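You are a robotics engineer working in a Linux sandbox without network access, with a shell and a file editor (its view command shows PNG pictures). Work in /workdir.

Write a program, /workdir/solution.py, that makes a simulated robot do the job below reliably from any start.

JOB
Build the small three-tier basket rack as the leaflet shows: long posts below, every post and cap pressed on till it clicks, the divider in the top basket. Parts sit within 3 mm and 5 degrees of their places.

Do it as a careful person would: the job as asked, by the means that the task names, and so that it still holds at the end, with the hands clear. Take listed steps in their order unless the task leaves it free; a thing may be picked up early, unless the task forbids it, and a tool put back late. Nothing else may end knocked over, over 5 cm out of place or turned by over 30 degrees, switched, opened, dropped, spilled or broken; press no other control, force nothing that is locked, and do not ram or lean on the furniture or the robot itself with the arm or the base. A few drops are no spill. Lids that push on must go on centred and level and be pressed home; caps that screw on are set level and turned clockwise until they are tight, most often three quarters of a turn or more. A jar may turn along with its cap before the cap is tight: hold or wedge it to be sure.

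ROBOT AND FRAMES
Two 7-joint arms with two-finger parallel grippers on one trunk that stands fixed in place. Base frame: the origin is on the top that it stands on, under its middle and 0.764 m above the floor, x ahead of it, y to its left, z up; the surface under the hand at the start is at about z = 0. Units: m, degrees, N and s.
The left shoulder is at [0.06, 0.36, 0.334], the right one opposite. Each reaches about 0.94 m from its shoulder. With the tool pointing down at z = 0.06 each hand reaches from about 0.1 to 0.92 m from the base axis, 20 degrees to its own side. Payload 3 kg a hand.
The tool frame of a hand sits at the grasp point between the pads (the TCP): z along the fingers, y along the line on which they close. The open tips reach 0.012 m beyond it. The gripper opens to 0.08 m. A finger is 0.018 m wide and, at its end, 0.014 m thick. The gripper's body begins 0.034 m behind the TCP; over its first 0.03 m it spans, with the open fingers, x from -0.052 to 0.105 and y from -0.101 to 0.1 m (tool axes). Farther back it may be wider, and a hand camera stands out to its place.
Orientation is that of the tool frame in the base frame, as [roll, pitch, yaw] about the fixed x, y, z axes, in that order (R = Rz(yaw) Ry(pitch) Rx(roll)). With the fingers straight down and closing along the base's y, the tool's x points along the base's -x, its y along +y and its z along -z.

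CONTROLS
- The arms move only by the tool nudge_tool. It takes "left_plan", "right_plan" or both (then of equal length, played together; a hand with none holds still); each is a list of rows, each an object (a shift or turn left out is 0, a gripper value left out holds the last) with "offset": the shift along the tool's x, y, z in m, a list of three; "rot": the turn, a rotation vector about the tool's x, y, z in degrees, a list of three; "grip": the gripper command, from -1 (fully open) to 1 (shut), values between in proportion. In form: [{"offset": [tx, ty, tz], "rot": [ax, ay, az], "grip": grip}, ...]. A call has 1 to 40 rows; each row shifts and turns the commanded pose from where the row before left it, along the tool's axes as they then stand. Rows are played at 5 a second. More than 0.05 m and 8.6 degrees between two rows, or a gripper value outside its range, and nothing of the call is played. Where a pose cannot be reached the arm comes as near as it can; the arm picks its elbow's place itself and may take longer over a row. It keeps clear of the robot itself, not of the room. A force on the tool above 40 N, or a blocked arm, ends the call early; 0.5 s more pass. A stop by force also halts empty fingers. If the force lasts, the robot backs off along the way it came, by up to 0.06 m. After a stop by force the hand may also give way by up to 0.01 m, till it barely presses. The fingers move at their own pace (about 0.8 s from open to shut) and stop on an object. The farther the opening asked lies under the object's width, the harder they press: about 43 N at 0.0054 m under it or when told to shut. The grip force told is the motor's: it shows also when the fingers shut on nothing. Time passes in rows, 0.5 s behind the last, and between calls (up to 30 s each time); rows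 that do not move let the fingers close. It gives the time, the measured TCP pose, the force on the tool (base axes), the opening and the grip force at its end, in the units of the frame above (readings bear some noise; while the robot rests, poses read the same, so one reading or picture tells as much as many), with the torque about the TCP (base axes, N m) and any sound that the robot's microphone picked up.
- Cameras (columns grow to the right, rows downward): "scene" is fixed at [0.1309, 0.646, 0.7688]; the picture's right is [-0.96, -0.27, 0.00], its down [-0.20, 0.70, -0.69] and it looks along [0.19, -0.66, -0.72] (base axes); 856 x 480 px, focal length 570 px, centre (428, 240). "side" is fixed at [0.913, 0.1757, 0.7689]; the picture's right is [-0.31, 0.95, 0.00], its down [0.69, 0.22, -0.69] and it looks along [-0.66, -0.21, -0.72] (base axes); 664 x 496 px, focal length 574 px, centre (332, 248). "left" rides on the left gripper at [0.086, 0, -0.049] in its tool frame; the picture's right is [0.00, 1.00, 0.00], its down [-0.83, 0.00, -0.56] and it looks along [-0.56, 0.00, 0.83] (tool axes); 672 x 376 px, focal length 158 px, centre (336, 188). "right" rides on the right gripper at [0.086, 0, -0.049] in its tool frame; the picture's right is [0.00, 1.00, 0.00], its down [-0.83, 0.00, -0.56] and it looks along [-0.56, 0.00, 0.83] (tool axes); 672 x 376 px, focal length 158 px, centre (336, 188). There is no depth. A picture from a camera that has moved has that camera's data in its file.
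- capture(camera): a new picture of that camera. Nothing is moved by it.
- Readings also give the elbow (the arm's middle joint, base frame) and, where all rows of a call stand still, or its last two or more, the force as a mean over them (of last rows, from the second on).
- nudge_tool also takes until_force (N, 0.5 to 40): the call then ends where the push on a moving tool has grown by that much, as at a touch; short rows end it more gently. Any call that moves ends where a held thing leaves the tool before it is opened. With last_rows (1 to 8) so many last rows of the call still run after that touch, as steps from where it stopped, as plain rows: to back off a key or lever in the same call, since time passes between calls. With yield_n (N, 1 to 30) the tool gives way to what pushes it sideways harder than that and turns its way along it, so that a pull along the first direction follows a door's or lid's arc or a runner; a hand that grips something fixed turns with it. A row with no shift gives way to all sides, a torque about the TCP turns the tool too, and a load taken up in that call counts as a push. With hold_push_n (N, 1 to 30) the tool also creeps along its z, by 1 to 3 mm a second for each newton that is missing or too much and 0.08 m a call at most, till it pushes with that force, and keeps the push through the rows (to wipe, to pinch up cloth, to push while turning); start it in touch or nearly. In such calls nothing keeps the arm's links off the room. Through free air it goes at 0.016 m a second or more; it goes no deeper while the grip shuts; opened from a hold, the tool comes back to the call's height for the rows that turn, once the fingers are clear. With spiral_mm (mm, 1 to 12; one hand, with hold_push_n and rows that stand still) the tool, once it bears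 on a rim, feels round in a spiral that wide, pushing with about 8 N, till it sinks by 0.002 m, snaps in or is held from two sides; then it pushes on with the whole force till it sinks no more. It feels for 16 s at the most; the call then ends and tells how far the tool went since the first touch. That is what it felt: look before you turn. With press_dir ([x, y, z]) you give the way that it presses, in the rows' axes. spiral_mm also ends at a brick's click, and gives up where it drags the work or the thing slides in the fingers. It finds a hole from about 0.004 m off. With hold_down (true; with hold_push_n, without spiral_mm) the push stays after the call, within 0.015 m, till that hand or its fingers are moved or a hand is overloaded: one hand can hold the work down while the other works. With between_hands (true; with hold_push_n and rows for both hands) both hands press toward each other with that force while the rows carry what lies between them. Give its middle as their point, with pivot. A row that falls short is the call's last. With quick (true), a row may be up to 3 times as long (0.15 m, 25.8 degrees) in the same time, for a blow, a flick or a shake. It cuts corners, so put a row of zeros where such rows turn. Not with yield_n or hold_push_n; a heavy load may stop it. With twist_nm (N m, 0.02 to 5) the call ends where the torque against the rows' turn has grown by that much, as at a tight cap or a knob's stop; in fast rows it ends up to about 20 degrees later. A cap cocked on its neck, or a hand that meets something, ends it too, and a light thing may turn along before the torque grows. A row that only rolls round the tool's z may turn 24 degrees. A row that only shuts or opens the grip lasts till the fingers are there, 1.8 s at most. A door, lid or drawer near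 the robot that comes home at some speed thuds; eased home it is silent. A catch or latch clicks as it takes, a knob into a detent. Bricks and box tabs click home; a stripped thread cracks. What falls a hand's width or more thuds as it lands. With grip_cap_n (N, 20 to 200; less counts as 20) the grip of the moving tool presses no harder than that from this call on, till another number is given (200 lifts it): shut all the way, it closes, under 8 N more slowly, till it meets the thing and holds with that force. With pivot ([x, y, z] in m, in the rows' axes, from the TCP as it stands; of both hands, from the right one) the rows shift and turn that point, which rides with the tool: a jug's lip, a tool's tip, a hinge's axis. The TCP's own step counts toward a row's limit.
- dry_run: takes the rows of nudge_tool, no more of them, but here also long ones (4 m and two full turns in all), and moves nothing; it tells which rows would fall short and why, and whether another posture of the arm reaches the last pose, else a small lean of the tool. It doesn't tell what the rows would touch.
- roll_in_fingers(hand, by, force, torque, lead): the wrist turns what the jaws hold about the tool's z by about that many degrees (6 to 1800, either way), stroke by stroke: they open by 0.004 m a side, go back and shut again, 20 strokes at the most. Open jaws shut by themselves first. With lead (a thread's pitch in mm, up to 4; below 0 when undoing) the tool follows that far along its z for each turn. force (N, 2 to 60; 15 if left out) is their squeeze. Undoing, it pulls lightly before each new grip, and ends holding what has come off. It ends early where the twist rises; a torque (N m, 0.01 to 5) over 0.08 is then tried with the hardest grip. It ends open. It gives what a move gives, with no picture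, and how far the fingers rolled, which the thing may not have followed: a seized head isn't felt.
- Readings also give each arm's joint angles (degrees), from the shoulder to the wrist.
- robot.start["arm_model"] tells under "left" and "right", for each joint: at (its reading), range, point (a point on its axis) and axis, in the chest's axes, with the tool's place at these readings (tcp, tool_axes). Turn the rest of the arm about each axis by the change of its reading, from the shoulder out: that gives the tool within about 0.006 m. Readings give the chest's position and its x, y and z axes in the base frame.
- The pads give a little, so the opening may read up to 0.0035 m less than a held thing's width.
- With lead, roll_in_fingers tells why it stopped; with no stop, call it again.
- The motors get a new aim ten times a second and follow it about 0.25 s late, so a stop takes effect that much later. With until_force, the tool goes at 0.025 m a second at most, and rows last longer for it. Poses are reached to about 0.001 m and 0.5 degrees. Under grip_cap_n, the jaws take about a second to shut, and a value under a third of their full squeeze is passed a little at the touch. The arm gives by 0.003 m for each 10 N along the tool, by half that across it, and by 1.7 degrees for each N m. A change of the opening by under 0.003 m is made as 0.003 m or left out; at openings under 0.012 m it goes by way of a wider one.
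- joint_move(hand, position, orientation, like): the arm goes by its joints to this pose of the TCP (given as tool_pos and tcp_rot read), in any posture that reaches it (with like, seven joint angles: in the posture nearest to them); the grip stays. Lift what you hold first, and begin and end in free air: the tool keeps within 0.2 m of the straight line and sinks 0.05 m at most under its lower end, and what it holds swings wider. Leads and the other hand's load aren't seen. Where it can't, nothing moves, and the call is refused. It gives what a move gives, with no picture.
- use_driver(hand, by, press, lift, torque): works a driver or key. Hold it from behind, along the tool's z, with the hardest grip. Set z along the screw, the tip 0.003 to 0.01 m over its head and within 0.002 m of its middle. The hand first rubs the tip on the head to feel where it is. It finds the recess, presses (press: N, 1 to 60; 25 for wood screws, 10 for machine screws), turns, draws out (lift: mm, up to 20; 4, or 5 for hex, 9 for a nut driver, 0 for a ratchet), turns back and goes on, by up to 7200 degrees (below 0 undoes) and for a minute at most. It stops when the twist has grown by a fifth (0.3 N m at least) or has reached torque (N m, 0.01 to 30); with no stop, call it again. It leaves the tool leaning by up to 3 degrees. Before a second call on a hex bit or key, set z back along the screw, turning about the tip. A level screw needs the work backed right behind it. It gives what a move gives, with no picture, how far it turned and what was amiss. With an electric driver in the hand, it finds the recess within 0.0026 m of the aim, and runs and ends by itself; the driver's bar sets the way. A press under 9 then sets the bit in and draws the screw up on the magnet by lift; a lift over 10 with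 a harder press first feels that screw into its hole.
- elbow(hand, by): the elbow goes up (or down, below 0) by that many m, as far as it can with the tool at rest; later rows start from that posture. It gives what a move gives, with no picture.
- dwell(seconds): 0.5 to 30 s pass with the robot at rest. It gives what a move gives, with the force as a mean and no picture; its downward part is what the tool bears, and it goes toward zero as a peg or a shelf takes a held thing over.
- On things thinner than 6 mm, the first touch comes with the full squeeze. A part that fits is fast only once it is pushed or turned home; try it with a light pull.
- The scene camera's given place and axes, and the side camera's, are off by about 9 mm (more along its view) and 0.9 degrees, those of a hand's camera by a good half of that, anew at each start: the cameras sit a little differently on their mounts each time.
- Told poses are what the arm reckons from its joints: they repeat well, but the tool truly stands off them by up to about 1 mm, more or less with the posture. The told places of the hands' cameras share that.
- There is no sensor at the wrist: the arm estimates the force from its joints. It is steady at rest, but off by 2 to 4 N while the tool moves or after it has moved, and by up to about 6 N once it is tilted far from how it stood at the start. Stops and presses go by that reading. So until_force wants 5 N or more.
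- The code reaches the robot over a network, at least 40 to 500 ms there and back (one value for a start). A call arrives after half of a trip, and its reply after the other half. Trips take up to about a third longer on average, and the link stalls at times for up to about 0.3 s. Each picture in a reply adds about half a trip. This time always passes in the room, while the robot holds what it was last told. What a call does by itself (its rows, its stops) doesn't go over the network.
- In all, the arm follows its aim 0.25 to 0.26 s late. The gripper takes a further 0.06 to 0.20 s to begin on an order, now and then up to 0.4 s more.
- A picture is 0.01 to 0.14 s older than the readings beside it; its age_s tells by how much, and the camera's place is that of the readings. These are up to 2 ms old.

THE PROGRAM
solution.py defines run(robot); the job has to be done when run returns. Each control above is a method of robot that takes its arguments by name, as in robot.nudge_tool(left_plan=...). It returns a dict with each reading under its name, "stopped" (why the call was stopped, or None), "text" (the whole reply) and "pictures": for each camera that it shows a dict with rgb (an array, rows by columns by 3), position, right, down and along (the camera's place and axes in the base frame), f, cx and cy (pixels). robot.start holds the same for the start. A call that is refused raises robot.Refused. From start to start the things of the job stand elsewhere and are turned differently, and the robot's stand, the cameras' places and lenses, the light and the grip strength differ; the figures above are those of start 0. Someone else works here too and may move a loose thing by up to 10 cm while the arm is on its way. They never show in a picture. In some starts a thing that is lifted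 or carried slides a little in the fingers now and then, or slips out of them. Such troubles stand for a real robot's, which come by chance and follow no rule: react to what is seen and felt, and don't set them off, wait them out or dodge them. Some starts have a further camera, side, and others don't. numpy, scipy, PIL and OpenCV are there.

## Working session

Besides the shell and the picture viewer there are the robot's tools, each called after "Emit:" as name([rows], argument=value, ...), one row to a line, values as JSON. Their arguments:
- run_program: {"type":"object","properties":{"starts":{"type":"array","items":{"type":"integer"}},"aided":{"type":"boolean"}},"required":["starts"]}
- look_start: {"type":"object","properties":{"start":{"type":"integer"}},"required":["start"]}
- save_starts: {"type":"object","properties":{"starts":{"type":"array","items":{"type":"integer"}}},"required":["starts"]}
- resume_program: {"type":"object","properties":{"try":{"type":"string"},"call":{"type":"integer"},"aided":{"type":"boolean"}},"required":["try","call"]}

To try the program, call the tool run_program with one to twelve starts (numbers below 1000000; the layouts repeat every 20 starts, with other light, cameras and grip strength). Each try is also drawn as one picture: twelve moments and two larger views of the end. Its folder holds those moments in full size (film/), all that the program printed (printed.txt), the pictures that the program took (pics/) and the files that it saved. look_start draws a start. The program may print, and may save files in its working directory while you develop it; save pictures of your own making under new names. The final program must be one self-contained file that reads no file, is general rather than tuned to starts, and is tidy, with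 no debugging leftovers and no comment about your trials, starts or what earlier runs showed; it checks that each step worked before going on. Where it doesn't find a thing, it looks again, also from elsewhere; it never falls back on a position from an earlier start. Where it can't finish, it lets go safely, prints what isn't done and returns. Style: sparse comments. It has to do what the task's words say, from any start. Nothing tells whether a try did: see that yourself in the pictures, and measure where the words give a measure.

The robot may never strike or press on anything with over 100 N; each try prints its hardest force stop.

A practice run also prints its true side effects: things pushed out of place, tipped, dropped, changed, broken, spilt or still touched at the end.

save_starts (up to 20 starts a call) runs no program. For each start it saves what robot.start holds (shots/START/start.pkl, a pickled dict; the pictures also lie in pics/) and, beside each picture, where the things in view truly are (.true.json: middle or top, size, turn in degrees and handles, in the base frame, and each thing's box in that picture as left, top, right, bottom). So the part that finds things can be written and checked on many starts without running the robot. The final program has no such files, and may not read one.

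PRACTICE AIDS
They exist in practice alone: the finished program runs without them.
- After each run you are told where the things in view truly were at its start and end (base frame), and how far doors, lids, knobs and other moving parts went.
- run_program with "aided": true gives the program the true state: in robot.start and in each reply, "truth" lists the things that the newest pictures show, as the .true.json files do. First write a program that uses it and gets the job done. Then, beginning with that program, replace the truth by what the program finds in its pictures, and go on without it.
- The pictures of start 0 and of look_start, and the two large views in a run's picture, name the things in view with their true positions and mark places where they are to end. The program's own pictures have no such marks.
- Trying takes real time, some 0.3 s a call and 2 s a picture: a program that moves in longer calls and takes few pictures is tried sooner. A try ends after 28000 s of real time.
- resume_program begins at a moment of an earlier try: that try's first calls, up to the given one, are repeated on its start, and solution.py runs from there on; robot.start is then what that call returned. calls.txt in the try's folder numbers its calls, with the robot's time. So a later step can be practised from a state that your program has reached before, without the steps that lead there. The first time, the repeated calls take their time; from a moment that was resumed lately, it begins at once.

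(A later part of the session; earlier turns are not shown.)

Emit:
run_program(starts=[72,73,74,75,76,77,78,79,80,81,82,83], aided=true)

```text
start 72: the program ran to its end; ended at 1992 s after 1372 calls; force stops 0; side effects: none; picture: runs/025_start72/film.png
truly, at the start (base frame, m): small footed basket middle [0.31, 0.02, 0.041], turned -90.0 degrees; small basket middle [0.4, 0.309, 0.032], turned 176.0 degrees; small basket middle [0.415, -0.237, 0.032], turned 83.0 degrees; basket divider middle [0.45, -0.04, 0.035], turned -90.0 degrees; long post middle [0.26, 0.185, 0.06], turned -90.0 degrees; long post middle [0.26, 0.235, 0.06], turned -90.0 degrees; long post middle [0.26, 0.285, 0.06], turned -90.0 degrees; long post middle [0.26, 0.335, 0.06], turned -90.0 degrees; short post middle [0.26, -0.145, 0.05], turned -90.0 degrees; short post middle [0.26, -0.195, 0.05], turned -90.0 degrees; short post middle [0.26, -0.245, 0.05], turned -90.0 degrees; short post middle [0.26, -0.295, 0.05], turned -90.0 degrees; post cap middle [0.381, 0.177, 0.02], turned -21.0 degrees; post cap middle [0.332, 0.205, 0.02], turned 40.0 degrees; post cap middle [0.514, 0.185, 0.02], turned -83.0 degrees; post cap middle [0.488, -0.088, 0.02], turned 153.0 degrees
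truly, at the end (base frame, m): small footed basket middle [0.309, 0.021, 0.041], turned -90.0 degrees; small basket middle [0.309, 0.021, 0.127], turned -90.0 degrees; small basket middle [0.309, 0.021, 0.198], turned -90.0 degrees; basket divider middle [0.309, 0.021, 0.204], turned -90.0 degrees; long post middle [0.364, -0.066, 0.111], turned -98.0 degrees; long post middle [0.364, 0.108, 0.111], turned -19.0 degrees; long post middle [0.254, 0.108, 0.111], turned 171.0 degrees; long post middle [0.254, -0.066, 0.111], turned -170.0 degrees; short post middle [0.254, 0.108, 0.192], turned -50.0 degrees; short post middle [0.364, -0.066, 0.192], turned -108.0 degrees; short post middle [0.364, 0.108, 0.192], turned -50.0 degrees; short post middle [0.254, -0.066, 0.192], turned -1.0 degrees; post cap middle [0.364, 0.108, 0.232], turned -122.0 degrees; post cap middle [0.254, -0.066, 0.232], turned 49.0 degrees; post cap middle [0.254, 0.108, 0.232], turned 107.0 degrees; post cap middle [0.364, -0.066, 0.232], turned -77.0 degrees
Looking again: left arm: the held thing left the tool.
Looking again: the basket does not go on.
Looking again: left arm: the held thing left the tool.
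Looking again: left arm: stopped in row 9 (left hand): the held thing left the tool; the commanded pose is now the measured one.
Looking again: the left hand met something.
Looking again: the divider does not sit in its place.
The rack is built.
cpu 192 calls 1371

start 73: the program ran to its end; ended at 1590 s after 966 calls; force stops 0; side effects: none; picture: runs/025_start73/film.png
truly, at the start (base frame, m): small footed basket middle [0.312, -0.069, 0.041], turned -89.0 degrees; small basket middle [0.409, 0.178, 0.032], turned -89.0 degrees; small basket middle [0.415, -0.312, 0.032], turned -89.0 degrees; basket divider middle [0.453, -0.127, 0.035], turned -89.0 degrees; long post middle [0.26, 0.096, 0.06], turned -89.0 degrees; long post middle [0.259, 0.146, 0.06], turned -89.0 degrees; long post middle [0.259, 0.196, 0.06], turned -89.0 degrees; long post middle [0.258, 0.246, 0.06], turned -89.0 degrees; short post middle [0.264, -0.234, 0.05], turned -89.0 degrees; short post middle [0.265, -0.284, 0.05], turned -89.0 degrees; short post middle [0.265, -0.334, 0.05], turned -89.0 degrees; short post middle [0.266, -0.384, 0.05], turned -89.0 degrees; post cap middle [0.408, -0.06, 0.02], turned 78.0 degrees; post cap middle [0.499, 0.053, 0.02], turned -68.0 degrees; post cap middle [0.511, -0.27, 0.02], turned 68.0 degrees; post cap middle [0.309, -0.252, 0.02], turned 75.0 degrees
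truly, at the end (base frame, m): small footed basket middle [0.321, -0.1, 0.041], turned -85.0 degrees; small basket middle [0.321, -0.1, 0.127], turned 95.0 degrees; small basket middle [0.415, -0.312, 0.032], turned -89.0 degrees; basket divider middle [0.453, -0.127, 0.035], turned -89.0 degrees; long post middle [0.368, -0.008, 0.111], turned 116.0 degrees; long post middle [0.259, -0.018, 0.111], turned 162.0 degrees; long post middle [0.384, -0.181, 0.111], turned -97.0 degrees; long post middle [0.275, -0.191, 0.111], turned 175.0 degrees; short post middle [0.275, -0.191, 0.192], turned -46.0 degrees; short post middle [0.368, -0.008, 0.192], turned 56.0 degrees; short post middle [0.259, -0.018, 0.192], turned -16.0 degrees; short post middle [0.384, -0.181, 0.192], turned -124.0 degrees; post cap middle [0.461, 0.14, 0.02], turned 108.0 degrees; post cap middle [0.499, 0.053, 0.02], turned -68.0 degrees; post cap middle [0.511, -0.27, 0.02], turned 68.0 degrees; post cap middle [0.219, 0.061, 0.02], turned -110.0 degrees
Looking again: right arm: stopped in row 6 (right hand): the held thing left the tool; the commanded pose is now the measured one.
Looking again: the fingers did not shut on the long post as they should.
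Looking again: right arm: stopped in row 4 (right hand): the held thing left the tool; the commanded pose is now the measured one.
Looking again: no basket is within reach.
Looking again: no basket is within reach.
Looking again: no basket is within reach.
Looking again: no basket is within reach.
Looking again: no basket is within reach.
Looking again: no basket is within reach.
Looking again: no basket is within reach.
Looking again: no basket is within reach.
Looking again: no basket is within reach.
Looking again: no basket is within reach.
Not done: basket (1), cap (4), divider (1).
cpu 248 calls 962

start 74: the program ran to its end; ended at 2001 s after 1028 calls; force stops 0; side effects: none; picture: runs/025_start74/film.png
truly, at the start (base frame, m): small footed basket middle [0.308, 0.026, 0.041], turned -90.0 degrees; small basket middle [0.407, 0.271, 0.032], turned -90.0 degrees; small basket middle [0.408, -0.219, 0.032], turned -90.0 degrees; basket divider middle [0.448, -0.034, 0.035], turned -90.0 degrees; long post middle [0.257, 0.191, 0.06], turned -90.0 degrees; long post middle [0.257, 0.241, 0.06], turned -90.0 degrees; long post middle [0.257, 0.291, 0.06], turned -90.0 degrees; long post middle [0.257, 0.341, 0.06], turned -90.0 degrees; short post middle [0.258, -0.139, 0.05], turned -90.0 degrees; short post middle [0.258, -0.189, 0.05], turned -90.0 degrees; short post middle [0.258, -0.239, 0.05], turned -90.0 degrees; short post middle [0.258, -0.289, 0.05], turned -90.0 degrees; post cap middle [0.43, -0.088, 0.02], turned -113.0 degrees; post cap middle [0.503, -0.109, 0.02], turned -153.0 degrees; post cap middle [0.509, -0.146, 0.02], turned -6.0 degrees; post cap middle [0.484, 0.006, 0.02], turned -24.0 degrees
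truly, at the end (base frame, m): small footed basket middle [0.306, 0.025, 0.041], turned -87.0 degrees; small basket middle [0.306, 0.026, 0.127], turned 92.0 degrees; small basket middle [0.268, 0.017, 0.167], turned 1.0 degrees; basket divider middle [0.448, -0.034, 0.035], turned -90.0 degrees; long post middle [0.365, -0.059, 0.111], turned -101.0 degrees; long post middle [0.357, 0.115, 0.111], turned -24.0 degrees; long post middle [0.247, 0.11, 0.111], turned 164.0 degrees; long post middle [0.255, -0.064, 0.111], turned -177.0 degrees; short post middle [0.255, -0.064, 0.192], turned -58.0 degrees; short post middle [0.365, -0.059, 0.192], turned -149.0 degrees; short post middle [0.357, 0.115, 0.192], turned -70.0 degrees; short post middle [0.247, 0.11, 0.192], turned 2.0 degrees; post cap middle [0.461, 0.26, 0.02], turned 167.0 degrees; post cap middle [0.38, 0.3, 0.02], turned -14.0 degrees; post cap middle [0.46, 0.302, 0.02], turned 20.0 degrees; post cap middle [0.422, 0.282, 0.02], turned -48.0 degrees
Looking again: left arm: the held thing left the tool.
Looking again: no basket is within reach.
Looking again: no basket is within reach.
Looking again: no basket is within reach.
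Looking again: no basket is within reach.
Looking again: no basket is within reach.
^^^^^^^^^^^^^^^^
  File "solution.py", line 895, in take_posture
    reply = self.link.call('joint_move', hand=self.name, position=list(self.reading('tool_pos')),
                           orientation=list(self.reading('tcp_rot')), like=list(map(float, joints)))
  File "solution.py", line 2202, in _dropping
    return _call1(self, control, **k)
  File "solution.py", line 2105, in call
    if r['time'] > _S.get('limit', 2000): raise RuntimeError('development time limit')
                                          ^^^^^^^^^^^^^^^^^^^^^^^^^^^^^^^^^^^^^^^^^^^^
RuntimeError: development time limit

cpu 172 calls 1025

start 75: the program ran to its end; ended at 1590 s after 1008 calls; force stops 0; side effects: none; picture: runs/025_start75/film.png
truly, at the start (base frame, m): small footed basket middle [0.303, 0.022, 0.041], turned -90.0 degrees; small basket middle [0.405, 0.307, 0.032], turned 111.0 degrees; small basket middle [0.445, -0.243, 0.032], turned 71.0 degrees; basket divider middle [0.443, -0.04, 0.035], turned -90.0 degrees; long post middle [0.254, 0.187, 0.06], turned -90.0 degrees; long post middle [0.255, 0.237, 0.06], turned -90.0 degrees; long post middle [0.255, 0.287, 0.06], turned -90.0 degrees; long post middle [0.256, 0.337, 0.06], turned -90.0 degrees; short post middle [0.252, -0.143, 0.05], turned -90.0 degrees; short post middle [0.252, -0.193, 0.05], turned -90.0 degrees; short post middle [0.251, -0.243, 0.05], turned -90.0 degrees; short post middle [0.251, -0.293, 0.05], turned -90.0 degrees; post cap middle [0.473, 0.121, 0.02], turned 0.0 degrees; post cap middle [0.473, -0.007, 0.02], turned 143.0 degrees; post cap middle [0.421, 0.162, 0.02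], turned -162.0 degrees; post cap middle [0.41, 0.065, 0.02], turned 27.0 degrees
truly, at the end (base frame, m): small footed basket middle [0.302, 0.022, 0.041], turned -90.0 degrees; small basket middle [0.302, 0.022, 0.127], turned 90.0 degrees; small basket middle [0.302, 0.022, 0.198], turned 90.0 degrees; basket divider middle [0.302, 0.021, 0.204], turned 90.0 degrees; long post middle [0.357, -0.065, 0.111], turned -101.0 degrees; long post middle [0.356, 0.109, 0.111], turned -20.0 degrees; long post middle [0.246, 0.108, 0.111], turned 169.0 degrees; long post middle [0.247, -0.066, 0.111], turned -165.0 degrees; short post middle [0.247, -0.066, 0.192], turned 11.0 degrees; short post middle [0.246, 0.108, 0.192], turned -77.0 degrees; short post middle [0.357, -0.065, 0.192], turned 170.0 degrees; short post middle [0.356, 0.109, 0.192], turned -60.0 degrees; post cap middle [0.247, -0.066, 0.232], turned 161.0 degrees; post cap middle [0.357, -0.065, 0.232], turned -47.0 degrees; post cap middle [0.246, 0.108, 0.232], turned 48.0 degrees; post cap middle [0.356, 0.109, 0.232], turned 14.0 degrees
Looking again: right arm: the held thing left the tool.
Looking again: left arm: stopped in row 4 (left hand): the held thing left the tool; the commanded pose is now the measured one.
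Looking again: left arm: the held thing left the tool.
Looking again: the left arm falls short.
Looking again: the left arm falls short.
Looking again: the left arm falls short.
Looking again: the left arm falls short.
Looking again: left arm: stopped in row 7 (left hand): the held thing left the tool; the commanded pose is now the measured one.
The rack is built.
cpu 111 calls 998

start 76: the program ran to its end; ended at 2002 s after 1358 calls; force stops 0; side effects: none; picture: runs/025_start76/film.png
truly, at the start (base frame, m): small footed basket middle [0.267, -0.032, 0.041], turned -90.0 degrees; small basket middle [0.371, 0.201, 0.032], turned -100.0 degrees; small basket middle [0.367, -0.277, 0.032], turned -90.0 degrees; basket divider middle [0.407, -0.092, 0.035], turned -90.0 degrees; long post middle [0.216, 0.133, 0.06], turned -90.0 degrees; long post middle [0.216, 0.183, 0.06], turned -90.0 degrees; long post middle [0.216, 0.233, 0.06], turned -90.0 degrees; long post middle [0.216, 0.283, 0.06], turned -90.0 degrees; short post middle [0.217, -0.197, 0.05], turned -90.0 degrees; short post middle [0.217, -0.247, 0.05], turned -90.0 degrees; short post middle [0.217, -0.297, 0.05], turned -90.0 degrees; short post middle [0.217, -0.347, 0.05], turned -90.0 degrees; post cap middle [0.459, -0.01, 0.02], turned -122.0 degrees; post cap middle [0.257, 0.13, 0.02], turned -82.0 degrees; post cap middle [0.434, 0.068, 0.02], turned -90.0 degrees; post cap middle [0.461, -0.2, 0.02], turned 176.0 degrees
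truly, at the end (base frame, m): small footed basket middle [0.257, -0.021, 0.041], turned -97.0 degrees; small basket middle [0.221, -0.01, 0.08], turned 175.0 degrees; small basket middle [0.257, -0.021, 0.128], turned -97.0 degrees; basket divider middle [0.407, -0.092, 0.035], turned -90.0 degrees; long post middle [0.322, 0.059, 0.111], turned -37.0 degrees; long post middle [0.301, -0.114, 0.111], turned -111.0 degrees; long post middle [0.213, 0.072, 0.111], turned -6.0 degrees; long post middle [0.192, -0.1, 0.111], turned -7.0 degrees; short post middle [0.301, -0.114, 0.192], turned -17.0 degrees; short post middle [0.322, 0.059, 0.192], turned -77.0 degrees; short post middle [0.192, -0.1, 0.192], turned -167.0 degrees; short post middle [0.213, 0.072, 0.192], turned -86.0 degrees; post cap middle [0.28, 0.26, 0.02], turned 48.0 degrees; post cap middle [0.378, 0.222, 0.02], turned 167.0 degrees; post cap middle [0.42, 0.2, 0.02], turned -50.0 degrees; post cap middle [0.417, -0.241, 0.02], turned -164.0 degrees
Looking again: right arm: the held thing left the tool.
Looking again: the right hand met something.
Looking again: the basket does not sit in its place.
Looking again: the rack is not to be found.
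Looking again: the rack is not to be found.
Looking again: the rack is not to be found.
Looking again: the rack is not to be found.
Looking again: the cap is no longer where it was.
Looking again: the left arm falls short.
Looking again: no basket is within reach.
Looking again: no basket is within reach.
Looking again: no basket is within reach.
Looking again: no basket is within reach.
Looking again: no basket is within reach.
Looking again: no basket is within reach.
s in np.arange(1, n + 1) / n], **options)
           ~~~~~~~~~^^^^^^^^^^^^^^^^^^^^^^^^^^^^^^^^^^^^^^^^^^^^^^^^^^^^^^^^^^^^^^^^^^^^^^^^^^^^^^
  File "solution.py", line 850, in play
    reply = self.link.call('nudge_tool', **{f'{self.name}_plan': rows}, **options)
  File "solution.py", line 2202, in _dropping
    return _call1(self, control, **k)
  File "solution.py", line 2105, in call
    if r['time'] > _S.get('limit', 2000): raise RuntimeError('development time limit')
                                          ^^^^^^^^^^^^^^^^^^^^^^^^^^^^^^^^^^^^^^^^^^^^
RuntimeError: development time limit

cpu 227 calls 1354

start 77: the program ran to its end; ended at 1922 s after 1226 calls; force stops 0; side effects: none; picture: runs/025_start77/film.png
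truly, at the start (base frame, m): small footed basket middle [0.306, -0.069, 0.041], turned -91.0 degrees; small basket middle [0.409, 0.175, 0.032], turned -91.0 degrees; small basket middle [0.403, -0.315, 0.032], turned -91.0 degrees; basket divider middle [0.445, -0.131, 0.035], turned -91.0 degrees; long post middle [0.258, 0.096, 0.06], turned -91.0 degrees; long post middle [0.258, 0.146, 0.06], turned -91.0 degrees; long post middle [0.259, 0.196, 0.06], turned -91.0 degrees; long post middle [0.259, 0.246, 0.06], turned -91.0 degrees; short post middle [0.254, -0.234, 0.05], turned -91.0 degrees; short post middle [0.253, -0.284, 0.05], turned -91.0 degrees; short post middle [0.253, -0.334, 0.05], turned -91.0 degrees; short post middle [0.252, -0.384, 0.05], turned -91.0 degrees; post cap middle [0.508, -0.168, 0.02], turned -85.0 degrees; post cap middle [0.461, 0.032, 0.02], turned -167.0 degrees; post cap middle [0.473, -0.064, 0.02], turned -1.0 degrees; post cap middle [0.416, -0.014, 0.02], turned -124.0 degrees
truly, at the end (base frame, m): small footed basket middle [0.307, -0.07, 0.041], turned -91.0 degrees; small basket middle [0.307, -0.07, 0.127], turned 89.0 degrees; small basket middle [0.307, -0.07, 0.198], turned 89.0 degrees; basket divider middle [0.463, -0.295, 0.011], turned -18.0 degrees; long post middle [0.364, 0.016, 0.111], turned -31.0 degrees; long post middle [0.254, 0.018, 0.111], turned 150.0 degrees; long post middle [0.36, -0.158, 0.111], turned -109.0 degrees; long post middle [0.25, -0.156, 0.111], turned 177.0 degrees; short post middle [0.254, 0.018, 0.192], turned 8.0 degrees; short post middle [0.364, 0.016, 0.192], turned -73.0 degrees; short post middle [0.36, -0.158, 0.192], turned -141.0 degrees; short post middle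 [0.25, -0.156, 0.192], turned 58.0 degrees; post cap middle [0.25, -0.156, 0.232], turned 83.0 degrees; post cap middle [0.36, -0.158, 0.232], turned 42.0 degrees; post cap middle [0.364, 0.016, 0.232], turned 178.0 degrees; post cap middle [0.254, 0.018, 0.232], turned -95.0 degrees
Looking again: the short post has swung in the fingers.
Looking again: left arm: the held thing left the tool.
Looking again: left arm: the held thing left the tool.
Looking again: no divider is within reach.
Looking again: no divider is within reach.
Looking again: no divider is within reach.
Looking again: no divider is within reach.
Looking again: no divider is within reach.
Looking again: no divider is within reach.
Looking again: no divider is within reach.
Looking again: no divider is within reach.
Looking again: no divider is within reach.
Not done: divider (1).
cpu 152 calls 1220

start 78: the program ran to its end; ended at 1476 s after 1036 calls; force stops 0; side effects: none; picture: runs/025_start78/film.png
truly, at the start (base frame, m): small footed basket middle [0.31, 0.07, 0.041], turned -90.0 degrees; small basket middle [0.41, 0.315, 0.032], turned -90.0 degrees; small basket middle [0.441, -0.181, 0.032], turned 28.0 degrees; basket divider middle [0.45, 0.01, 0.035], turned -90.0 degrees; long post middle [0.26, 0.235, 0.06], turned -90.0 degrees; long post middle [0.26, 0.285, 0.06], turned -90.0 degrees; long post middle [0.26, 0.335, 0.06], turned -90.0 degrees; long post middle [0.26, 0.385, 0.06], turned -90.0 degrees; short post middle [0.26, -0.095, 0.05], turned -90.0 degrees; short post middle [0.26, -0.145, 0.05], turned -90.0 degrees; short post middle [0.26, -0.195, 0.05], turned -90.0 degrees; short post middle [0.26, -0.245, 0.05], turned -90.0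 degrees; post cap middle [0.415, 0.086, 0.02], turned -148.0 degrees; post cap middle [0.42, -0.026, 0.02], turned -130.0 degrees; post cap middle [0.442, 0.174, 0.02], turned 44.0 degrees; post cap middle [0.486, 0.086, 0.02], turned -19.0 degrees
truly, at the end (base frame, m): small footed basket middle [0.273, 0.138, 0.041], turned -91.0 degrees; small basket middle [0.273, 0.137, 0.127], turned -91.0 degrees; small basket middle [0.273, 0.138, 0.198], turned 89.0 degrees; basket divider middle [0.273, 0.138, 0.204], turned -91.0 degrees; long post middle [0.327, 0.05, 0.111], turned -108.0 degrees; long post middle [0.329, 0.224, 0.111], turned -30.0 degrees; long post middle [0.217, 0.051, 0.111], turned -166.0 degrees; long post middle [0.219, 0.225, 0.111], turned 139.0 degrees; short post middle [0.219, 0.225, 0.192], turned -1.0 degrees; short post middle [0.327, 0.05, 0.192], turned -141.0 degrees; short post middle [0.217, 0.051, 0.192], turned 29.0 degrees; short post middle [0.329, 0.224, 0.192], turned -73.0 degrees; post cap middle [0.327, 0.05, 0.232], turned -9.0 degrees; post cap middle [0.219, 0.225, 0.232], turned -177.0 degrees; post cap middle [0.217, 0.051, 0.232], turned -127.0 degrees; post cap middle [0.329, 0.224, 0.232], turned 41.0 degrees
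Looking again: right arm: the held thing left the tool.
Looking again: right arm: the held thing left the tool.
Looking again: the divider has swung in the fingers.
Looking again: the divider has swung in the fingers.
The rack is built.
cpu 156 calls 1032

start 79: the program ran to its end; ended at 2001 s after 1251 calls; force stops 0; side effects: none; picture: runs/025_start79/film.png
truly, at the start (base frame, m): small footed basket middle [0.31, 0.02, 0.041], turned -90.0 degrees; small basket middle [0.41, 0.265, 0.032], turned -90.0 degrees; small basket middle [0.41, -0.225, 0.032], turned -90.0 degrees; basket divider middle [0.45, -0.04, 0.035], turned -90.0 degrees; long post middle [0.26, 0.185, 0.06], turned -90.0 degrees; long post middle [0.26, 0.235, 0.06], turned -90.0 degrees; long post middle [0.26, 0.285, 0.06], turned -90.0 degrees; long post middle [0.26, 0.335, 0.06], turned -90.0 degrees; short post middle [0.26, -0.145, 0.05], turned -90.0 degrees; short post middle [0.26, -0.195, 0.05], turned -90.0 degrees; short post middle [0.26, -0.245, 0.05], turned -90.0 degrees; short post middle [0.26, -0.295, 0.05], turned -90.0 degrees; post cap middle [0.429, 0.021, 0.02], turned 71.0 degrees; post cap middle [0.302, 0.146, 0.02], turned 66.0 degrees; post cap middle [0.305, 0.237, 0.02], turned 92.0 degrees; post cap middle [0.412, -0.097, 0.02], turned -72.0 degrees
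truly, at the end (base frame, m): small footed basket middle [0.31, 0.018, 0.041], turned -91.0 degrees; small basket middle [0.31, 0.018, 0.127], turned -91.0 degrees; small basket middle [0.311, 0.018, 0.198], turned 89.0 degrees; basket divider middle [0.45, -0.04, 0.035], turned -90.0 degrees; long post middle [0.364, -0.07, 0.111], turned -103.0 degrees; long post middle [0.367, 0.104, 0.111], turned -23.0 degrees; long post middle [0.257, 0.106, 0.111], turned 160.0 degrees; long post middle [0.254, -0.067, 0.111], turned -172.0 degrees; short post middle [0.257, 0.106, 0.192], turned -52.0 degrees; short post middle [0.364, -0.07, 0.192], turned -156.0 degrees; short post middle [0.367, 0.104, 0.192], turned -81.0 degrees; short post middle [0.254, -0.067, 0.192], turned 28.0 degrees; post cap middle [0.367, 0.104, 0.232], turned -120.0 degrees; post cap middle [0.364, -0.07, 0.232], turned 55.0 degrees; post cap middle [0.257, 0.106, 0.232], turned 90.0 degrees; post cap middle [0.495, 0.334, 0.02], turned -65.0 degrees
Looking again: right arm: stopped in row 7 (right hand): the held thing left the tool; the commanded pose is now the measured one.
Looking again: right arm: the held thing left the tool.
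Looking again: left arm: the held thing left the tool.
Looking again: the cap is no longer where it was.
Looking again: right arm: stopped in row 4 (right hand): the held thing left the tool; the commanded pose is now the measured one.
Looking again: left arm: stopped in row 9 (left hand): the held thing left the tool; the commanded pose is now the measured one.
s in np.arange(1, n + 1) / n], **options)
           ~~~~~~~~~^^^^^^^^^^^^^^^^^^^^^^^^^^^^^^^^^^^^^^^^^^^^^^^^^^^^^^^^^^^^^^^^^^^^^^^^^^^^^^
  File "solution.py", line 850, in play
    reply = self.link.call('nudge_tool', **{f'{self.name}_plan': rows}, **options)
  File "solution.py", line 2202, in _dropping
    return _call1(self, control, **k)
  File "solution.py", line 2105, in call
    if r['time'] > _S.get('limit', 2000): raise RuntimeError('development time limit')
                                          ^^^^^^^^^^^^^^^^^^^^^^^^^^^^^^^^^^^^^^^^^^^^
RuntimeError: development time limit

cpu 186 calls 1251

start 80: the program ran to its end; ended at 1895 s after 1233 calls; force stops 0; side effects: none; picture: runs/025_start80/film.png
truly, at the start (base frame, m): small footed basket middle [0.31, 0.02, 0.041], turned -90.0 degrees; small basket middle [0.41, 0.265, 0.032], turned -90.0 degrees; small basket middle [0.41, -0.225, 0.032], turned -90.0 degrees; basket divider middle [0.45, -0.04, 0.035], turned -90.0 degrees; long post middle [0.26, 0.185, 0.06], turned -90.0 degrees; long post middle [0.26, 0.235, 0.06], turned -90.0 degrees; long post middle [0.26, 0.285, 0.06], turned -90.0 degrees; long post middle [0.26, 0.335, 0.06], turned -90.0 degrees; short post middle [0.26, -0.145, 0.05], turned -90.0 degrees; short post middle [0.26, -0.195, 0.05], turned -90.0 degrees; short post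 middle [0.26, -0.245, 0.05], turned -90.0 degrees; short post middle [0.26, -0.295, 0.05], turned -90.0 degrees; post cap middle [0.43, -0.087, 0.02], turned 64.0 degrees; post cap middle [0.505, 0.167, 0.02], turned 63.0 degrees; post cap middle [0.479, 0.107, 0.02], turned -170.0 degrees; post cap middle [0.306, 0.217, 0.02], turned -78.0 degrees
truly, at the end (base frame, m): small footed basket middle [0.311, 0.017, 0.041], turned -90.0 degrees; small basket middle [0.311, 0.017, 0.127], turned 90.0 degrees; small basket middle [0.311, 0.017, 0.198], turned 90.0 degrees; basket divider middle [0.451, -0.042, 0.035], turned -90.0 degrees; long post middle [0.366, -0.07, 0.111], turned -101.0 degrees; long post middle [0.366, 0.104, 0.111], turned -17.0 degrees; long post middle [0.256, 0.104, 0.111], turned 159.0 degrees; long post middle [0.256, -0.07, 0.111], turned -166.0 degrees; short post middle [0.256, 0.104, 0.192], turned 12.0 degrees; short post middle [0.366, 0.104, 0.192], turned -140.0 degrees; short post middle [0.366, -0.07, 0.192], turned -151.0 degrees; short post middle [0.256, -0.07, 0.192], turned -5.0 degrees; post cap middle [0.256, 0.104, 0.232], turned 89.0 degrees; post cap middle [0.366, -0.07, 0.232], turned -111.0 degrees; post cap middle [0.366, 0.104, 0.232], turned 160.0 degrees; post cap middle [0.256, -0.07, 0.232], turned -98.0 degrees
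Looking again: the basket is no longer where it was.
Looking again: right arm: the held thing left the tool.
Looking again: the hand met something on its way down.
Looking again: left arm: stopped in row 4 (left hand): the held thing left the tool; the commanded pose is now the measured one.
Looking again: right arm: the held thing left the tool.
Looking again: no divider is within reach.
Looking again: no divider is within reach.
Looking again: no divider is within reach.
Looking again: no divider is within reach.
Looking again: no divider is within reach.
Looking again: no divider is within reach.
Looking again: no divider is within reach.
Looking again: no divider is within reach.
Looking again: no divider is within reach.
Looking again: no divider is within reach.
Not done: divider (1).
cpu 155 calls 1233

start 81: the program ran to its end; ended at 1654 s after 1133 calls; force stops 0; side effects: none; picture: runs/025_start81/film.png
truly, at the start (base frame, m): small footed basket middle [0.307, -0.055, 0.041], turned -90.0 degrees; small basket middle [0.408, 0.19, 0.032], turned -90.0 degrees; small basket middle [0.399, -0.316, 0.032], turned -125.0 degrees; basket divider middle [0.446, -0.116, 0.035], turned -90.0 degrees; long post middle [0.258, 0.111, 0.06], turned -90.0 degrees; long post middle [0.258, 0.161, 0.06], turned -90.0 degrees; long post middle [0.258, 0.211, 0.06], turned -90.0 degrees; long post middle [0.259, 0.261, 0.06], turned -90.0 degrees; short post middle [0.256, -0.219, 0.05], turned -90.0 degrees; short post middle [0.255, -0.269, 0.05], turned -90.0 degrees; short post middle [0.255, -0.319, 0.05], turned -90.0 degrees; short post middle [0.255, -0.369, 0.05], turned -90.0 degrees; post cap middle [0.422, 0.045, 0.02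], turned -90.0 degrees; post cap middle [0.467, 0.056, 0.02], turned 171.0 degrees; post cap middle [0.482, -0.066, 0.02], turned -48.0 degrees; post cap middle [0.511, 0.078, 0.02], turned -65.0 degrees
truly, at the end (base frame, m): small footed basket middle [0.304, -0.054, 0.041], turned -90.0 degrees; small basket middle [0.304, -0.054, 0.198], turned -90.0 degrees; small basket middle [0.304, -0.054, 0.127], turned -90.0 degrees; basket divider middle [0.305, -0.053, 0.204], turned 90.0 degrees; long post middle [0.359, 0.034, 0.111], turned -23.0 degrees; long post middle [0.249, 0.033, 0.111], turned 159.0 degrees; long post middle [0.36, -0.14, 0.111], turned -98.0 degrees; long post middle [0.25, -0.141, 0.111], turned -160.0 degrees; short post middle [0.25, -0.141, 0.192], turned -61.0 degrees; short post middle [0.359, 0.034, 0.192], turned -59.0 degrees; short post middle [0.36, -0.14, 0.192], turned -151.0 degrees; short post middle [0.249, 0.033, 0.192], turned 13.0 degrees; post cap middle [0.36, -0.14, 0.232], turned -120.0 degrees; post cap middle [0.249, 0.033, 0.232], turned 41.0 degrees; post cap middle [0.359, 0.034, 0.232], turned 122.0 degrees; post cap middle [0.25, -0.141, 0.232], turned 74.0 degrees
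Looking again: left arm: the held thing left the tool.
Looking again: right arm: the held thing left the tool.
Looking again: the basket met something over the rack.
Looking again: the basket does not rest where it was left.
Looking again: the basket does not go on.
The rack is built.
cpu 109 calls 1127

start 82: the program ran to its end; ended at 1721 s after 1072 calls; force stops 0; side effects: none; picture: runs/025_start82/film.png
truly, at the start (base frame, m): small footed basket middle [0.302, 0.019, 0.041], turned -92.0 degrees; small basket middle [0.408, 0.262, 0.032], turned -92.0 degrees; small basket middle [0.436, -0.24, 0.032], turned 11.0 degrees; basket divider middle [0.44, -0.044, 0.035], turned -92.0 degrees; long post middle [0.256, 0.186, 0.06], turned -92.0 degrees; long post middle [0.258, 0.236, 0.06], turned -92.0 degrees; long post middle [0.259, 0.286, 0.06], turned -92.0 degrees; long post middle [0.26, 0.336, 0.06], turned -92.0 degrees; short post middle [0.247, -0.144, 0.05], turned -92.0 degrees; short post middle [0.246, -0.194, 0.05], turned -92.0 degrees; short post middle [0.244, -0.244, 0.05], turned -92.0 degrees; short post middle [0.243, -0.294, 0.05], turned -92.0 degrees; post cap middle [0.296, 0.181, 0.02], turned -32.0 degrees; post cap middle [0.41, -0.096, 0.02], turned 139.0 degrees; post cap middle [0.414, 0.038, 0.02], turned -11.0 degrees; post cap middle [0.471, -0.103, 0.02], turned -71.0 degrees
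truly, at the end (base frame, m): small footed basket middle [0.302, 0.021, 0.041], turned -92.0 degrees; small basket middle [0.302, 0.022, 0.127], turned 88.0 degrees; small basket middle [0.302, 0.022, 0.198], turned 88.0 degrees; basket divider middle [0.3, 0.022, 0.204], turned -92.0 degrees; long post middle [0.355, -0.067, 0.111], turned -110.0 degrees; long post middle [0.36, 0.107, 0.111], turned -16.0 degrees; long post middle [0.25, 0.11, 0.111], turned 168.0 degrees; long post middle [0.245, -0.064, 0.111], turned -172.0 degrees; short post middle [0.245, -0.064, 0.192], turned -63.0 degrees; short post middle [0.355, -0.067, 0.192], turned 137.0 degrees; short post middle [0.36, 0.107, 0.192], turned -75.0 degrees; short post middle [0.25, 0.11, 0.192], turned -4.0 degrees; post cap middle [0.355, -0.067, 0.232], turned -115.0 degrees; post cap middle [0.36, 0.107, 0.232], turned 107.0 degrees; post cap middle [0.245, -0.064, 0.232], turned 45.0 degrees; post cap middle [0.25, 0.11, 0.232], turned -42.0 degrees
Looking again: right arm: stopped in row 13 (right hand): the held thing left the tool; the commanded pose is now the measured one.
Looking again: right arm: the held thing left the tool.
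Looking again: left arm: the held thing left the tool.
The rack is built.
cpu 192 calls 1071

start 83: the program ran to its end; ended at 1179 s after 899 calls; force stops 0; side effects: none; picture: runs/025_start83/film.png
truly, at the start (base frame, m): small footed basket middle [0.31, 0.02, 0.041], turned -90.0 degrees; small basket middle [0.41, 0.265, 0.032], turned -90.0 degrees; small basket middle [0.41, -0.225, 0.032], turned -90.0 degrees; basket divider middle [0.45, -0.04, 0.035], turned -90.0 degrees; long post middle [0.26, 0.185, 0.06], turned -90.0 degrees; long post middle [0.26, 0.235, 0.06], turned -90.0 degrees; long post middle [0.26, 0.285, 0.06], turned -90.0 degrees; long post middle [0.26, 0.335, 0.06], turned -90.0 degrees; short post middle [0.26, -0.145, 0.05], turned -90.0 degrees; short post middle [0.26, -0.195, 0.05], turned -90.0 degrees; short post middle [0.26, -0.245, 0.05], turned -90.0 degrees; short post middle [0.26, -0.295, 0.05], turned -90.0 degrees; post cap middle [0.507, 0.124, 0.02], turned 13.0 degrees; post cap middle [0.423, -0.068, 0.02], turned 142.0 degrees; post cap middle [0.467, 0.091, 0.02], turned -14.0 degrees; post cap middle [0.468, 0.008, 0.02], turned -126.0 degrees
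truly, at the end (base frame, m): small footed basket middle [0.309, 0.022, 0.041], turned -90.0 degrees; small basket middle [0.309, 0.023, 0.127], turned -90.0 degrees; small basket middle [0.309, 0.022, 0.198], turned 90.0 degrees; basket divider middle [0.307, 0.023, 0.204], turned -90.0 degrees; long post middle [0.365, -0.064, 0.111], turned -100.0 degrees; long post middle [0.364, 0.11, 0.111], turned -23.0 degrees; long post middle [0.254, 0.109, 0.111], turned 171.0 degrees; long post middle [0.255, -0.065, 0.111], turned -155.0 degrees; short post middle [0.255, -0.065, 0.192], turned -61.0 degrees; short post middle [0.365, -0.064, 0.192], turned -152.0 degrees; short post middle [0.364, 0.11, 0.192], turned -72.0 degrees; short post middle [0.254, 0.109, 0.192], turned -19.0 degrees; post cap middle [0.254, 0.109, 0.232], turned -168.0 degrees; post cap middle [0.364, 0.11, 0.232], turned 145.0 degrees; post cap middle [0.365, -0.064, 0.232], turned 115.0 degrees; post cap middle [0.255, -0.065, 0.232], turned -46.0 degrees
Looking again: right arm: the held thing left the tool.
Looking again: the left hand met something.
The rack is built.
cpu 100 calls 899
```

```bash
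cd /workdir && python3 lg.py 025 73 74 76 80 77 | cut -c1-420
```

```text
== 025_start73
upd missing [] 
#94 take cap L c1.8 put_down s 
#127 take cap L c4.8 put_down s 
#153 take long post R c2.2 *thud [#173 stopped in row 6 (right hand): the held thing left the tool; the commanded pose is now the] 
#173 TROUBLE in mount: right arm: stopped in row 6 (right hand): the held thing left the tool; the commanded pose is now the measured one upd missing []  lies [('long post', [282, 107, 17], 90)] 
#185 shift basket [409.  177.9  32.3] right cost 1.0 yaw 1 pitch   lies [('long post', [282, 107, 17], 90)] 
#211 roll long post [282.4 106.6  17.4] right cost 1.4 yaw 90 pit upd missing []  lies [('long post', [275, 99, 17], 90)] 
#232 take long post L c9.4 
#249 TROUBLE in take: the fingers did not shut on the long post as they should upd missing []  lies [('long post', [271, 118, 17], 90)] 
#266 shift footed basket [311.4 -67.6  43.9] left cost 0.0 yaw -8  lies [('long post', [271, 118, 18], 90)] 
#292 roll long post [271.3 117.8  17.7] right cost 3.2 yaw 90 pit upd missing []  lies [('long post', [264, 109, 17], 90)] 
#321 take long post R c3.0 s  gripped 14.7 as [  9.7  -0.    9.7  63.6 -73.6 -62.8] 
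#329 hand_over  s s[-1.1, -0.3, 2.0, 0.1, -0.5, -0.0] s ok 
#378 take long post R c3.1 [#399 stopped in row 4 (right hand): the held thing left the tool; the commanded pose is now the] 
#399 TROUBLE in mount: right arm: stopped in row 4 (right hand): the held thing left the tool; the commanded pose is now the measured one upd missing []  lies [('long post', [259, 147, 60], 0)] 
#415 take long post R c2.7 s s s ok 
#443 take long post R c3.1 s[-0.4, 0.1, 1.8, -0.0, 0.4, 0.0] s s ok 
#472 take long post R c4.5 s s s ok 
#500 press_pair *snap *snap 
#530 press_pair *snap *snap 
#558 take basket R c3.4 s s s  adopt basket apart 0.9 [-0.1 -0.1  0.3 -0.   0.1] ok 
#612 take cap L c1.1 put_down s 
#641 take short post L c2.4 s s *snap ok 
#676 take short post L c2.3 s s s *snap ok 
#713 take short post L c2.5 s s s *snap ok 
#753 take short post L c4.3 s s s *snap ok
end ['  #962 t1590 l']
== 025_start74
upd missing [] 
#99 take cap R c1.5 put_down s 
#124 take cap R c3.1 put_down s 
#144 take long post R c1.7 s s ok 
#170 take long post R c2.2 s s s ok 
#195 take long post R c2.7 s s s ok 
#224 take long post R c3.2 s s s ok 
#251 press_pair *snap *snap 
#283 press_pair *snap *snap 
#307 take basket R c2.7 s s s  adopt basket apart 0.8 [0.5 0.3 0.  0.5 0.3] ok 
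#355 take cap R c1.4 put_down s 
#382 take cap L c1.4 put_down s 
#412 take cap R c6.6 put_down s 
#437 take cap R c3.8 put_down s 
#461 take short post L c2.7 s s *snap ok 
#511 take short post L c2.7 s s s *snap ok 
#547 take short post L c2.8 s s s s *snap ok 
#584 take short post L c3.6 s s s *snap ok 
#619 take basket L c4.3  INJECT basket 
#633 TROUBLE in mount: left arm: the held thing left the tool upd missing []  lies [('basket', [180, 14, 129], 103)] upd missing ['basket'] upd missing ['basket'] upd missing ['basket'] upd missing ['basket'] upd missing ['basket'] upd missing ['basket'] upd missing ['basket'] upd missing ['basket'] upd missing ['basket'] 
Traceback (most recent call last): 
RuntimeError: development time limit
end ['  #1024 t1999 ']
== 025_start76
upd missing [] 
#95 take cap R c3.0 put_down s 
#116 take long post R c1.9 s s ok 
#143 take long post R c2.6 s s s ok 
#172 take long post R c3.1 s s[2.3, 0.8, -0.3, -0.5, 1.6, 0.1] s ok 
#201 take long post R c4.8 s[2.5, 0.1, 1.1, 0.1, 1.6, -0.0] s[-2.6, 0.1, 0.3, 0.0, -1.7, -0.0] s s s s s s s ok 
#278 press_pair *snap *snap 
#314 press_pair *snap *snap 
#342 take basket R c2.9  INJECT basket 
#362 TROUBLE in mount: right arm: the held thing left the tool  adopt basket apart 199.2 [-33.8  10.1 -48.1  -5.4   7.7] upd missing []  lies [('basket', [219, -9, 80], 8)] 
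#379 take basket R c5.0 
#388 TROUBLE in take: the right hand met something  lies [('basket', [221, -10, 82], 8)] 
#408 take basket R c5.2 s s s  adopt basket apart 2.8 [ 1.1 -0.2  0.8 -0.4  0.7] 
#449 TROUBLE in mount: the basket does not sit in its place  adopt basket apart 143.8 [   3.3    0.6  -26.   -20.8 -175.5] upd missing ['short post'] upd missing ['basket'] 
#536 TROUBLE in survey: the rack is not to be found upd missing ['basket', 'basket'] 
#654 TROUBLE in survey: the rack is not to be found upd missing ['basket', 'basket'] 
#772 TROUBLE in survey: the rack is not to be found upd missing ['basket', 'basket', 'cap'] 
#871 TROUBLE in survey: the rack is not to be found  adopt basket apart 0.6 [ 0.5  0.1  0.1 -0.2  0. ] upd missing []  lies [('short post', [218, -198, 50], 0), ('cap', [257, 132, 21], 0), ('basket', [218, -9, 79], 9)] 
#991 take cap R c1.3 put_down s 
#1020 take cap R c2.2 
#1028 TROUBLE in take: the cap is no longer where it was upd missing []  lies [('short post', [218, -198, 50], 0), ('basket', [218, -11, 78], 9), ('cap', [316, 126, 20], 0)] 
#1045 take cap R c1.5 put_down s 
#1064 take cap R c2.4 put_down s 
#1089 take short post L c2.7 s s *snap ok 
#1126 take short post L c2.8 s s s *snap ok 
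#1161 take short post L c3.6 s s s *snap ok 
#1199 take short post L c4.3 
#1206 TROUBLE in take: the left arm falls short  lies [('basket', [218, -11, 78], 9)] 
#1210 take short post L c4.3 s s s *snap ok  lies [('basket', [221, -11, 79], 9)]  lies [('basket', [221, -11, 79], 9)]  lies [('basket', [221, -11, 79], 9)]  lies [('basket', [221, -11, 79], 9)]  lies [('basket', [221, -11, 79], 9)] 
Traceback (most recent call last): 
RuntimeError: development time limit
end ['  #1352 t2000 ']
== 025_start80
upd missing [] 
#99 take cap R c1.4 put_down s 
#123 take long post R c1.7 s s ok 
#150 take long post R c2.2 s s s ok 
#177 take long post R c2.7 s s s ok 
#204 take long post R c3.2 s s s s ok 
#242 press_pair *snap *snap 
#277 press_pair *snap *snap 
#305 take basket R c2.8 
#313 TROUBLE in take: the basket is no longer where it was upd missing []  lies [('basket', [448, 301, 33], 0)] 
#329 take basket R c3.1  INJECT basket 
#347 TROUBLE in mount: right arm: the held thing left the tool upd missing ['divider'] upd missing ['divider'] 
#429 take basket L c6.2 
#437 TROUBLE in take: the hand met something on its way down upd missing ['cap'] upd missing ['cap']  lies [('cap', [479, 108, 21], 0), ('basket', [469, 14, 64], 22), ('divider', [290, 424, 17], 75)] 
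#544 take basket R c1.7 s s s  adopt basket apart 0.8 [ 0.4  0.4 -0.   0.1  0.2] ok 
#579 take cap R c1.3 put_down s 
#604 take short post L c2.7 s s *snap ok 
#649 take short post L c2.6 s s s *snap ok 
#688 take short post L c2.8 *thud [#698 stopped in row 4 (left hand): the held thing left the tool; the commanded pose is now the ] 
#698 TROUBLE in mount: left arm: stopped in row 4 (left hand): the held thing left the tool; the commanded pose is now the measured one upd missing []  lies [('divider', [289, 423, 17], 75), ('short post', [260, -293, 50], 0), ('cap', [461, 70, 20], 0)] 
#716 take short post L c2.8 s s s *snap ok 
#750 take short post L c3.6 s s s s *snap ok 
#797 take basket L c4.3 s s s  adopt basket apart 1.1 [ 0.3  0.6 -0.2  0.4 -0. ] ok 
#846 take cap L c3.6 s s *snap ok 
#880 take cap R c4.2  INJECT cap *thud 
#901 TROUBLE in mount: right arm: the held thing left the tool upd missing []  lies [('divider', [289, 424, 16], 75), ('cap', [462, 67, 20], 0), ('cap', [307, 218, 20], 0)] 
#917 take cap R c3.9 s s *snap ok 
#945 take cap L c4.7 s s *snap ok 
#982 take cap L c6.4 put_down s 
#1004 take cap L c3.9 s s *snap ok  lies [('divider', [288, 424, 16], 75)]  lies [('divider', [287, 424, 16], 75)]  lies [('divider', [286, 424, 16], 75)]  lies [('divider', [286, 425, 16], 75)]  lies [('divider', [286, 424, 16], 75)]  lies [('divider', [286, 424, 17], 75)]  lies [('divider', [286, 424, 17], 75)]  lies [('divider', [287, 424, 17], 75)]  lies [('divider', [286, 424, 17], 75)]
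end ['  #1233 t1895 ']
== 025_start77
upd missing [] 
#101 take cap R c1.1 put_down s 
#119 take cap L c1.4 put_down s 
#149 take long post R c2.2 s s ok 
#181 take long post R c2.4 s s s ok 
#203 take long post R c3.0 s s s ok 
#233 take long post R c4.2 s[-1.0, -0.0, 2.2, -0.1, 0.7, -0.0] s s ok 
#263 press_pair *snap *snap 
#291 press_pair *snap *snap 
#321 take basket R c3.0 s s s  adopt basket apart 0.7 [ 0.5  0.1 -0.  -0.1  0.3] ok 
#367 take cap L c1.0 put_down s 
#395 take cap L c2.5 put_down s 
#416 take cap R c2.6 put_down s 
#444 take cap R c6.5 put_down s 
#468 take short post L c2.6 s s *snap ok 
#510 take short post L c2.9 s s s *snap ok 
#550 take short post L c2.8 s s[6.3, 0.3, 1.2, -0.5, 6.9, 0.1] 
#566 TROUBLE in mount: the short post has swung in the fingers s[-6.5, 0.0, -1.0, 0.4, -6.6, -0.1] s s s s s s s s *snap ok 
#633 take short post L c3.4 s[1.8, -0.2, -0.1, 0.1, 1.7, -0.1] s s s s s s *snap ok 
#709 take basket L c5.8  INJECT basket 
#724 TROUBLE in mount: left arm: the held thing left the tool  adopt basket apart 114.0 [  2.7 -12.9  -8.9 -42.1  29.2] upd missing []  lies [('basket', [297, -97, 197], 51)] 
#736 take basket L c0.7 s s s  adopt basket apart 1.3 [ 0.   0.2 -0.7  0.4 -0.1] ok 
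#783 take cap L c3.2 s s s *snap ok 
#827 take cap L c3.5 s s *snap ok 
#863 take cap L c3.5 s s s s s *snap ok 
#920 take cap L c3.9 s s *snap ok 
#954 take divider L c4.1  INJECT divider *thud 
#970 TROUBLE in mount: left arm: the held thing left the tool upd missing ['divider'] upd missing []  lies [('divider', [463, -295, 12], 90)]  lies [('divider', [463, -296, 12], 90)]  lies [('divider', [463, -295, 12], 90)]  lies [('divider', [463, -295, 12], 90)]  lies [('divider', [463, -296, 12], 90)]  lies [('divider', [463, -296, 12], 90)]  lies [('divider', [463, -296, 12], 90)]  lies [('divider', [463, -296, 1
end ['  #1220 t1922 ']
```

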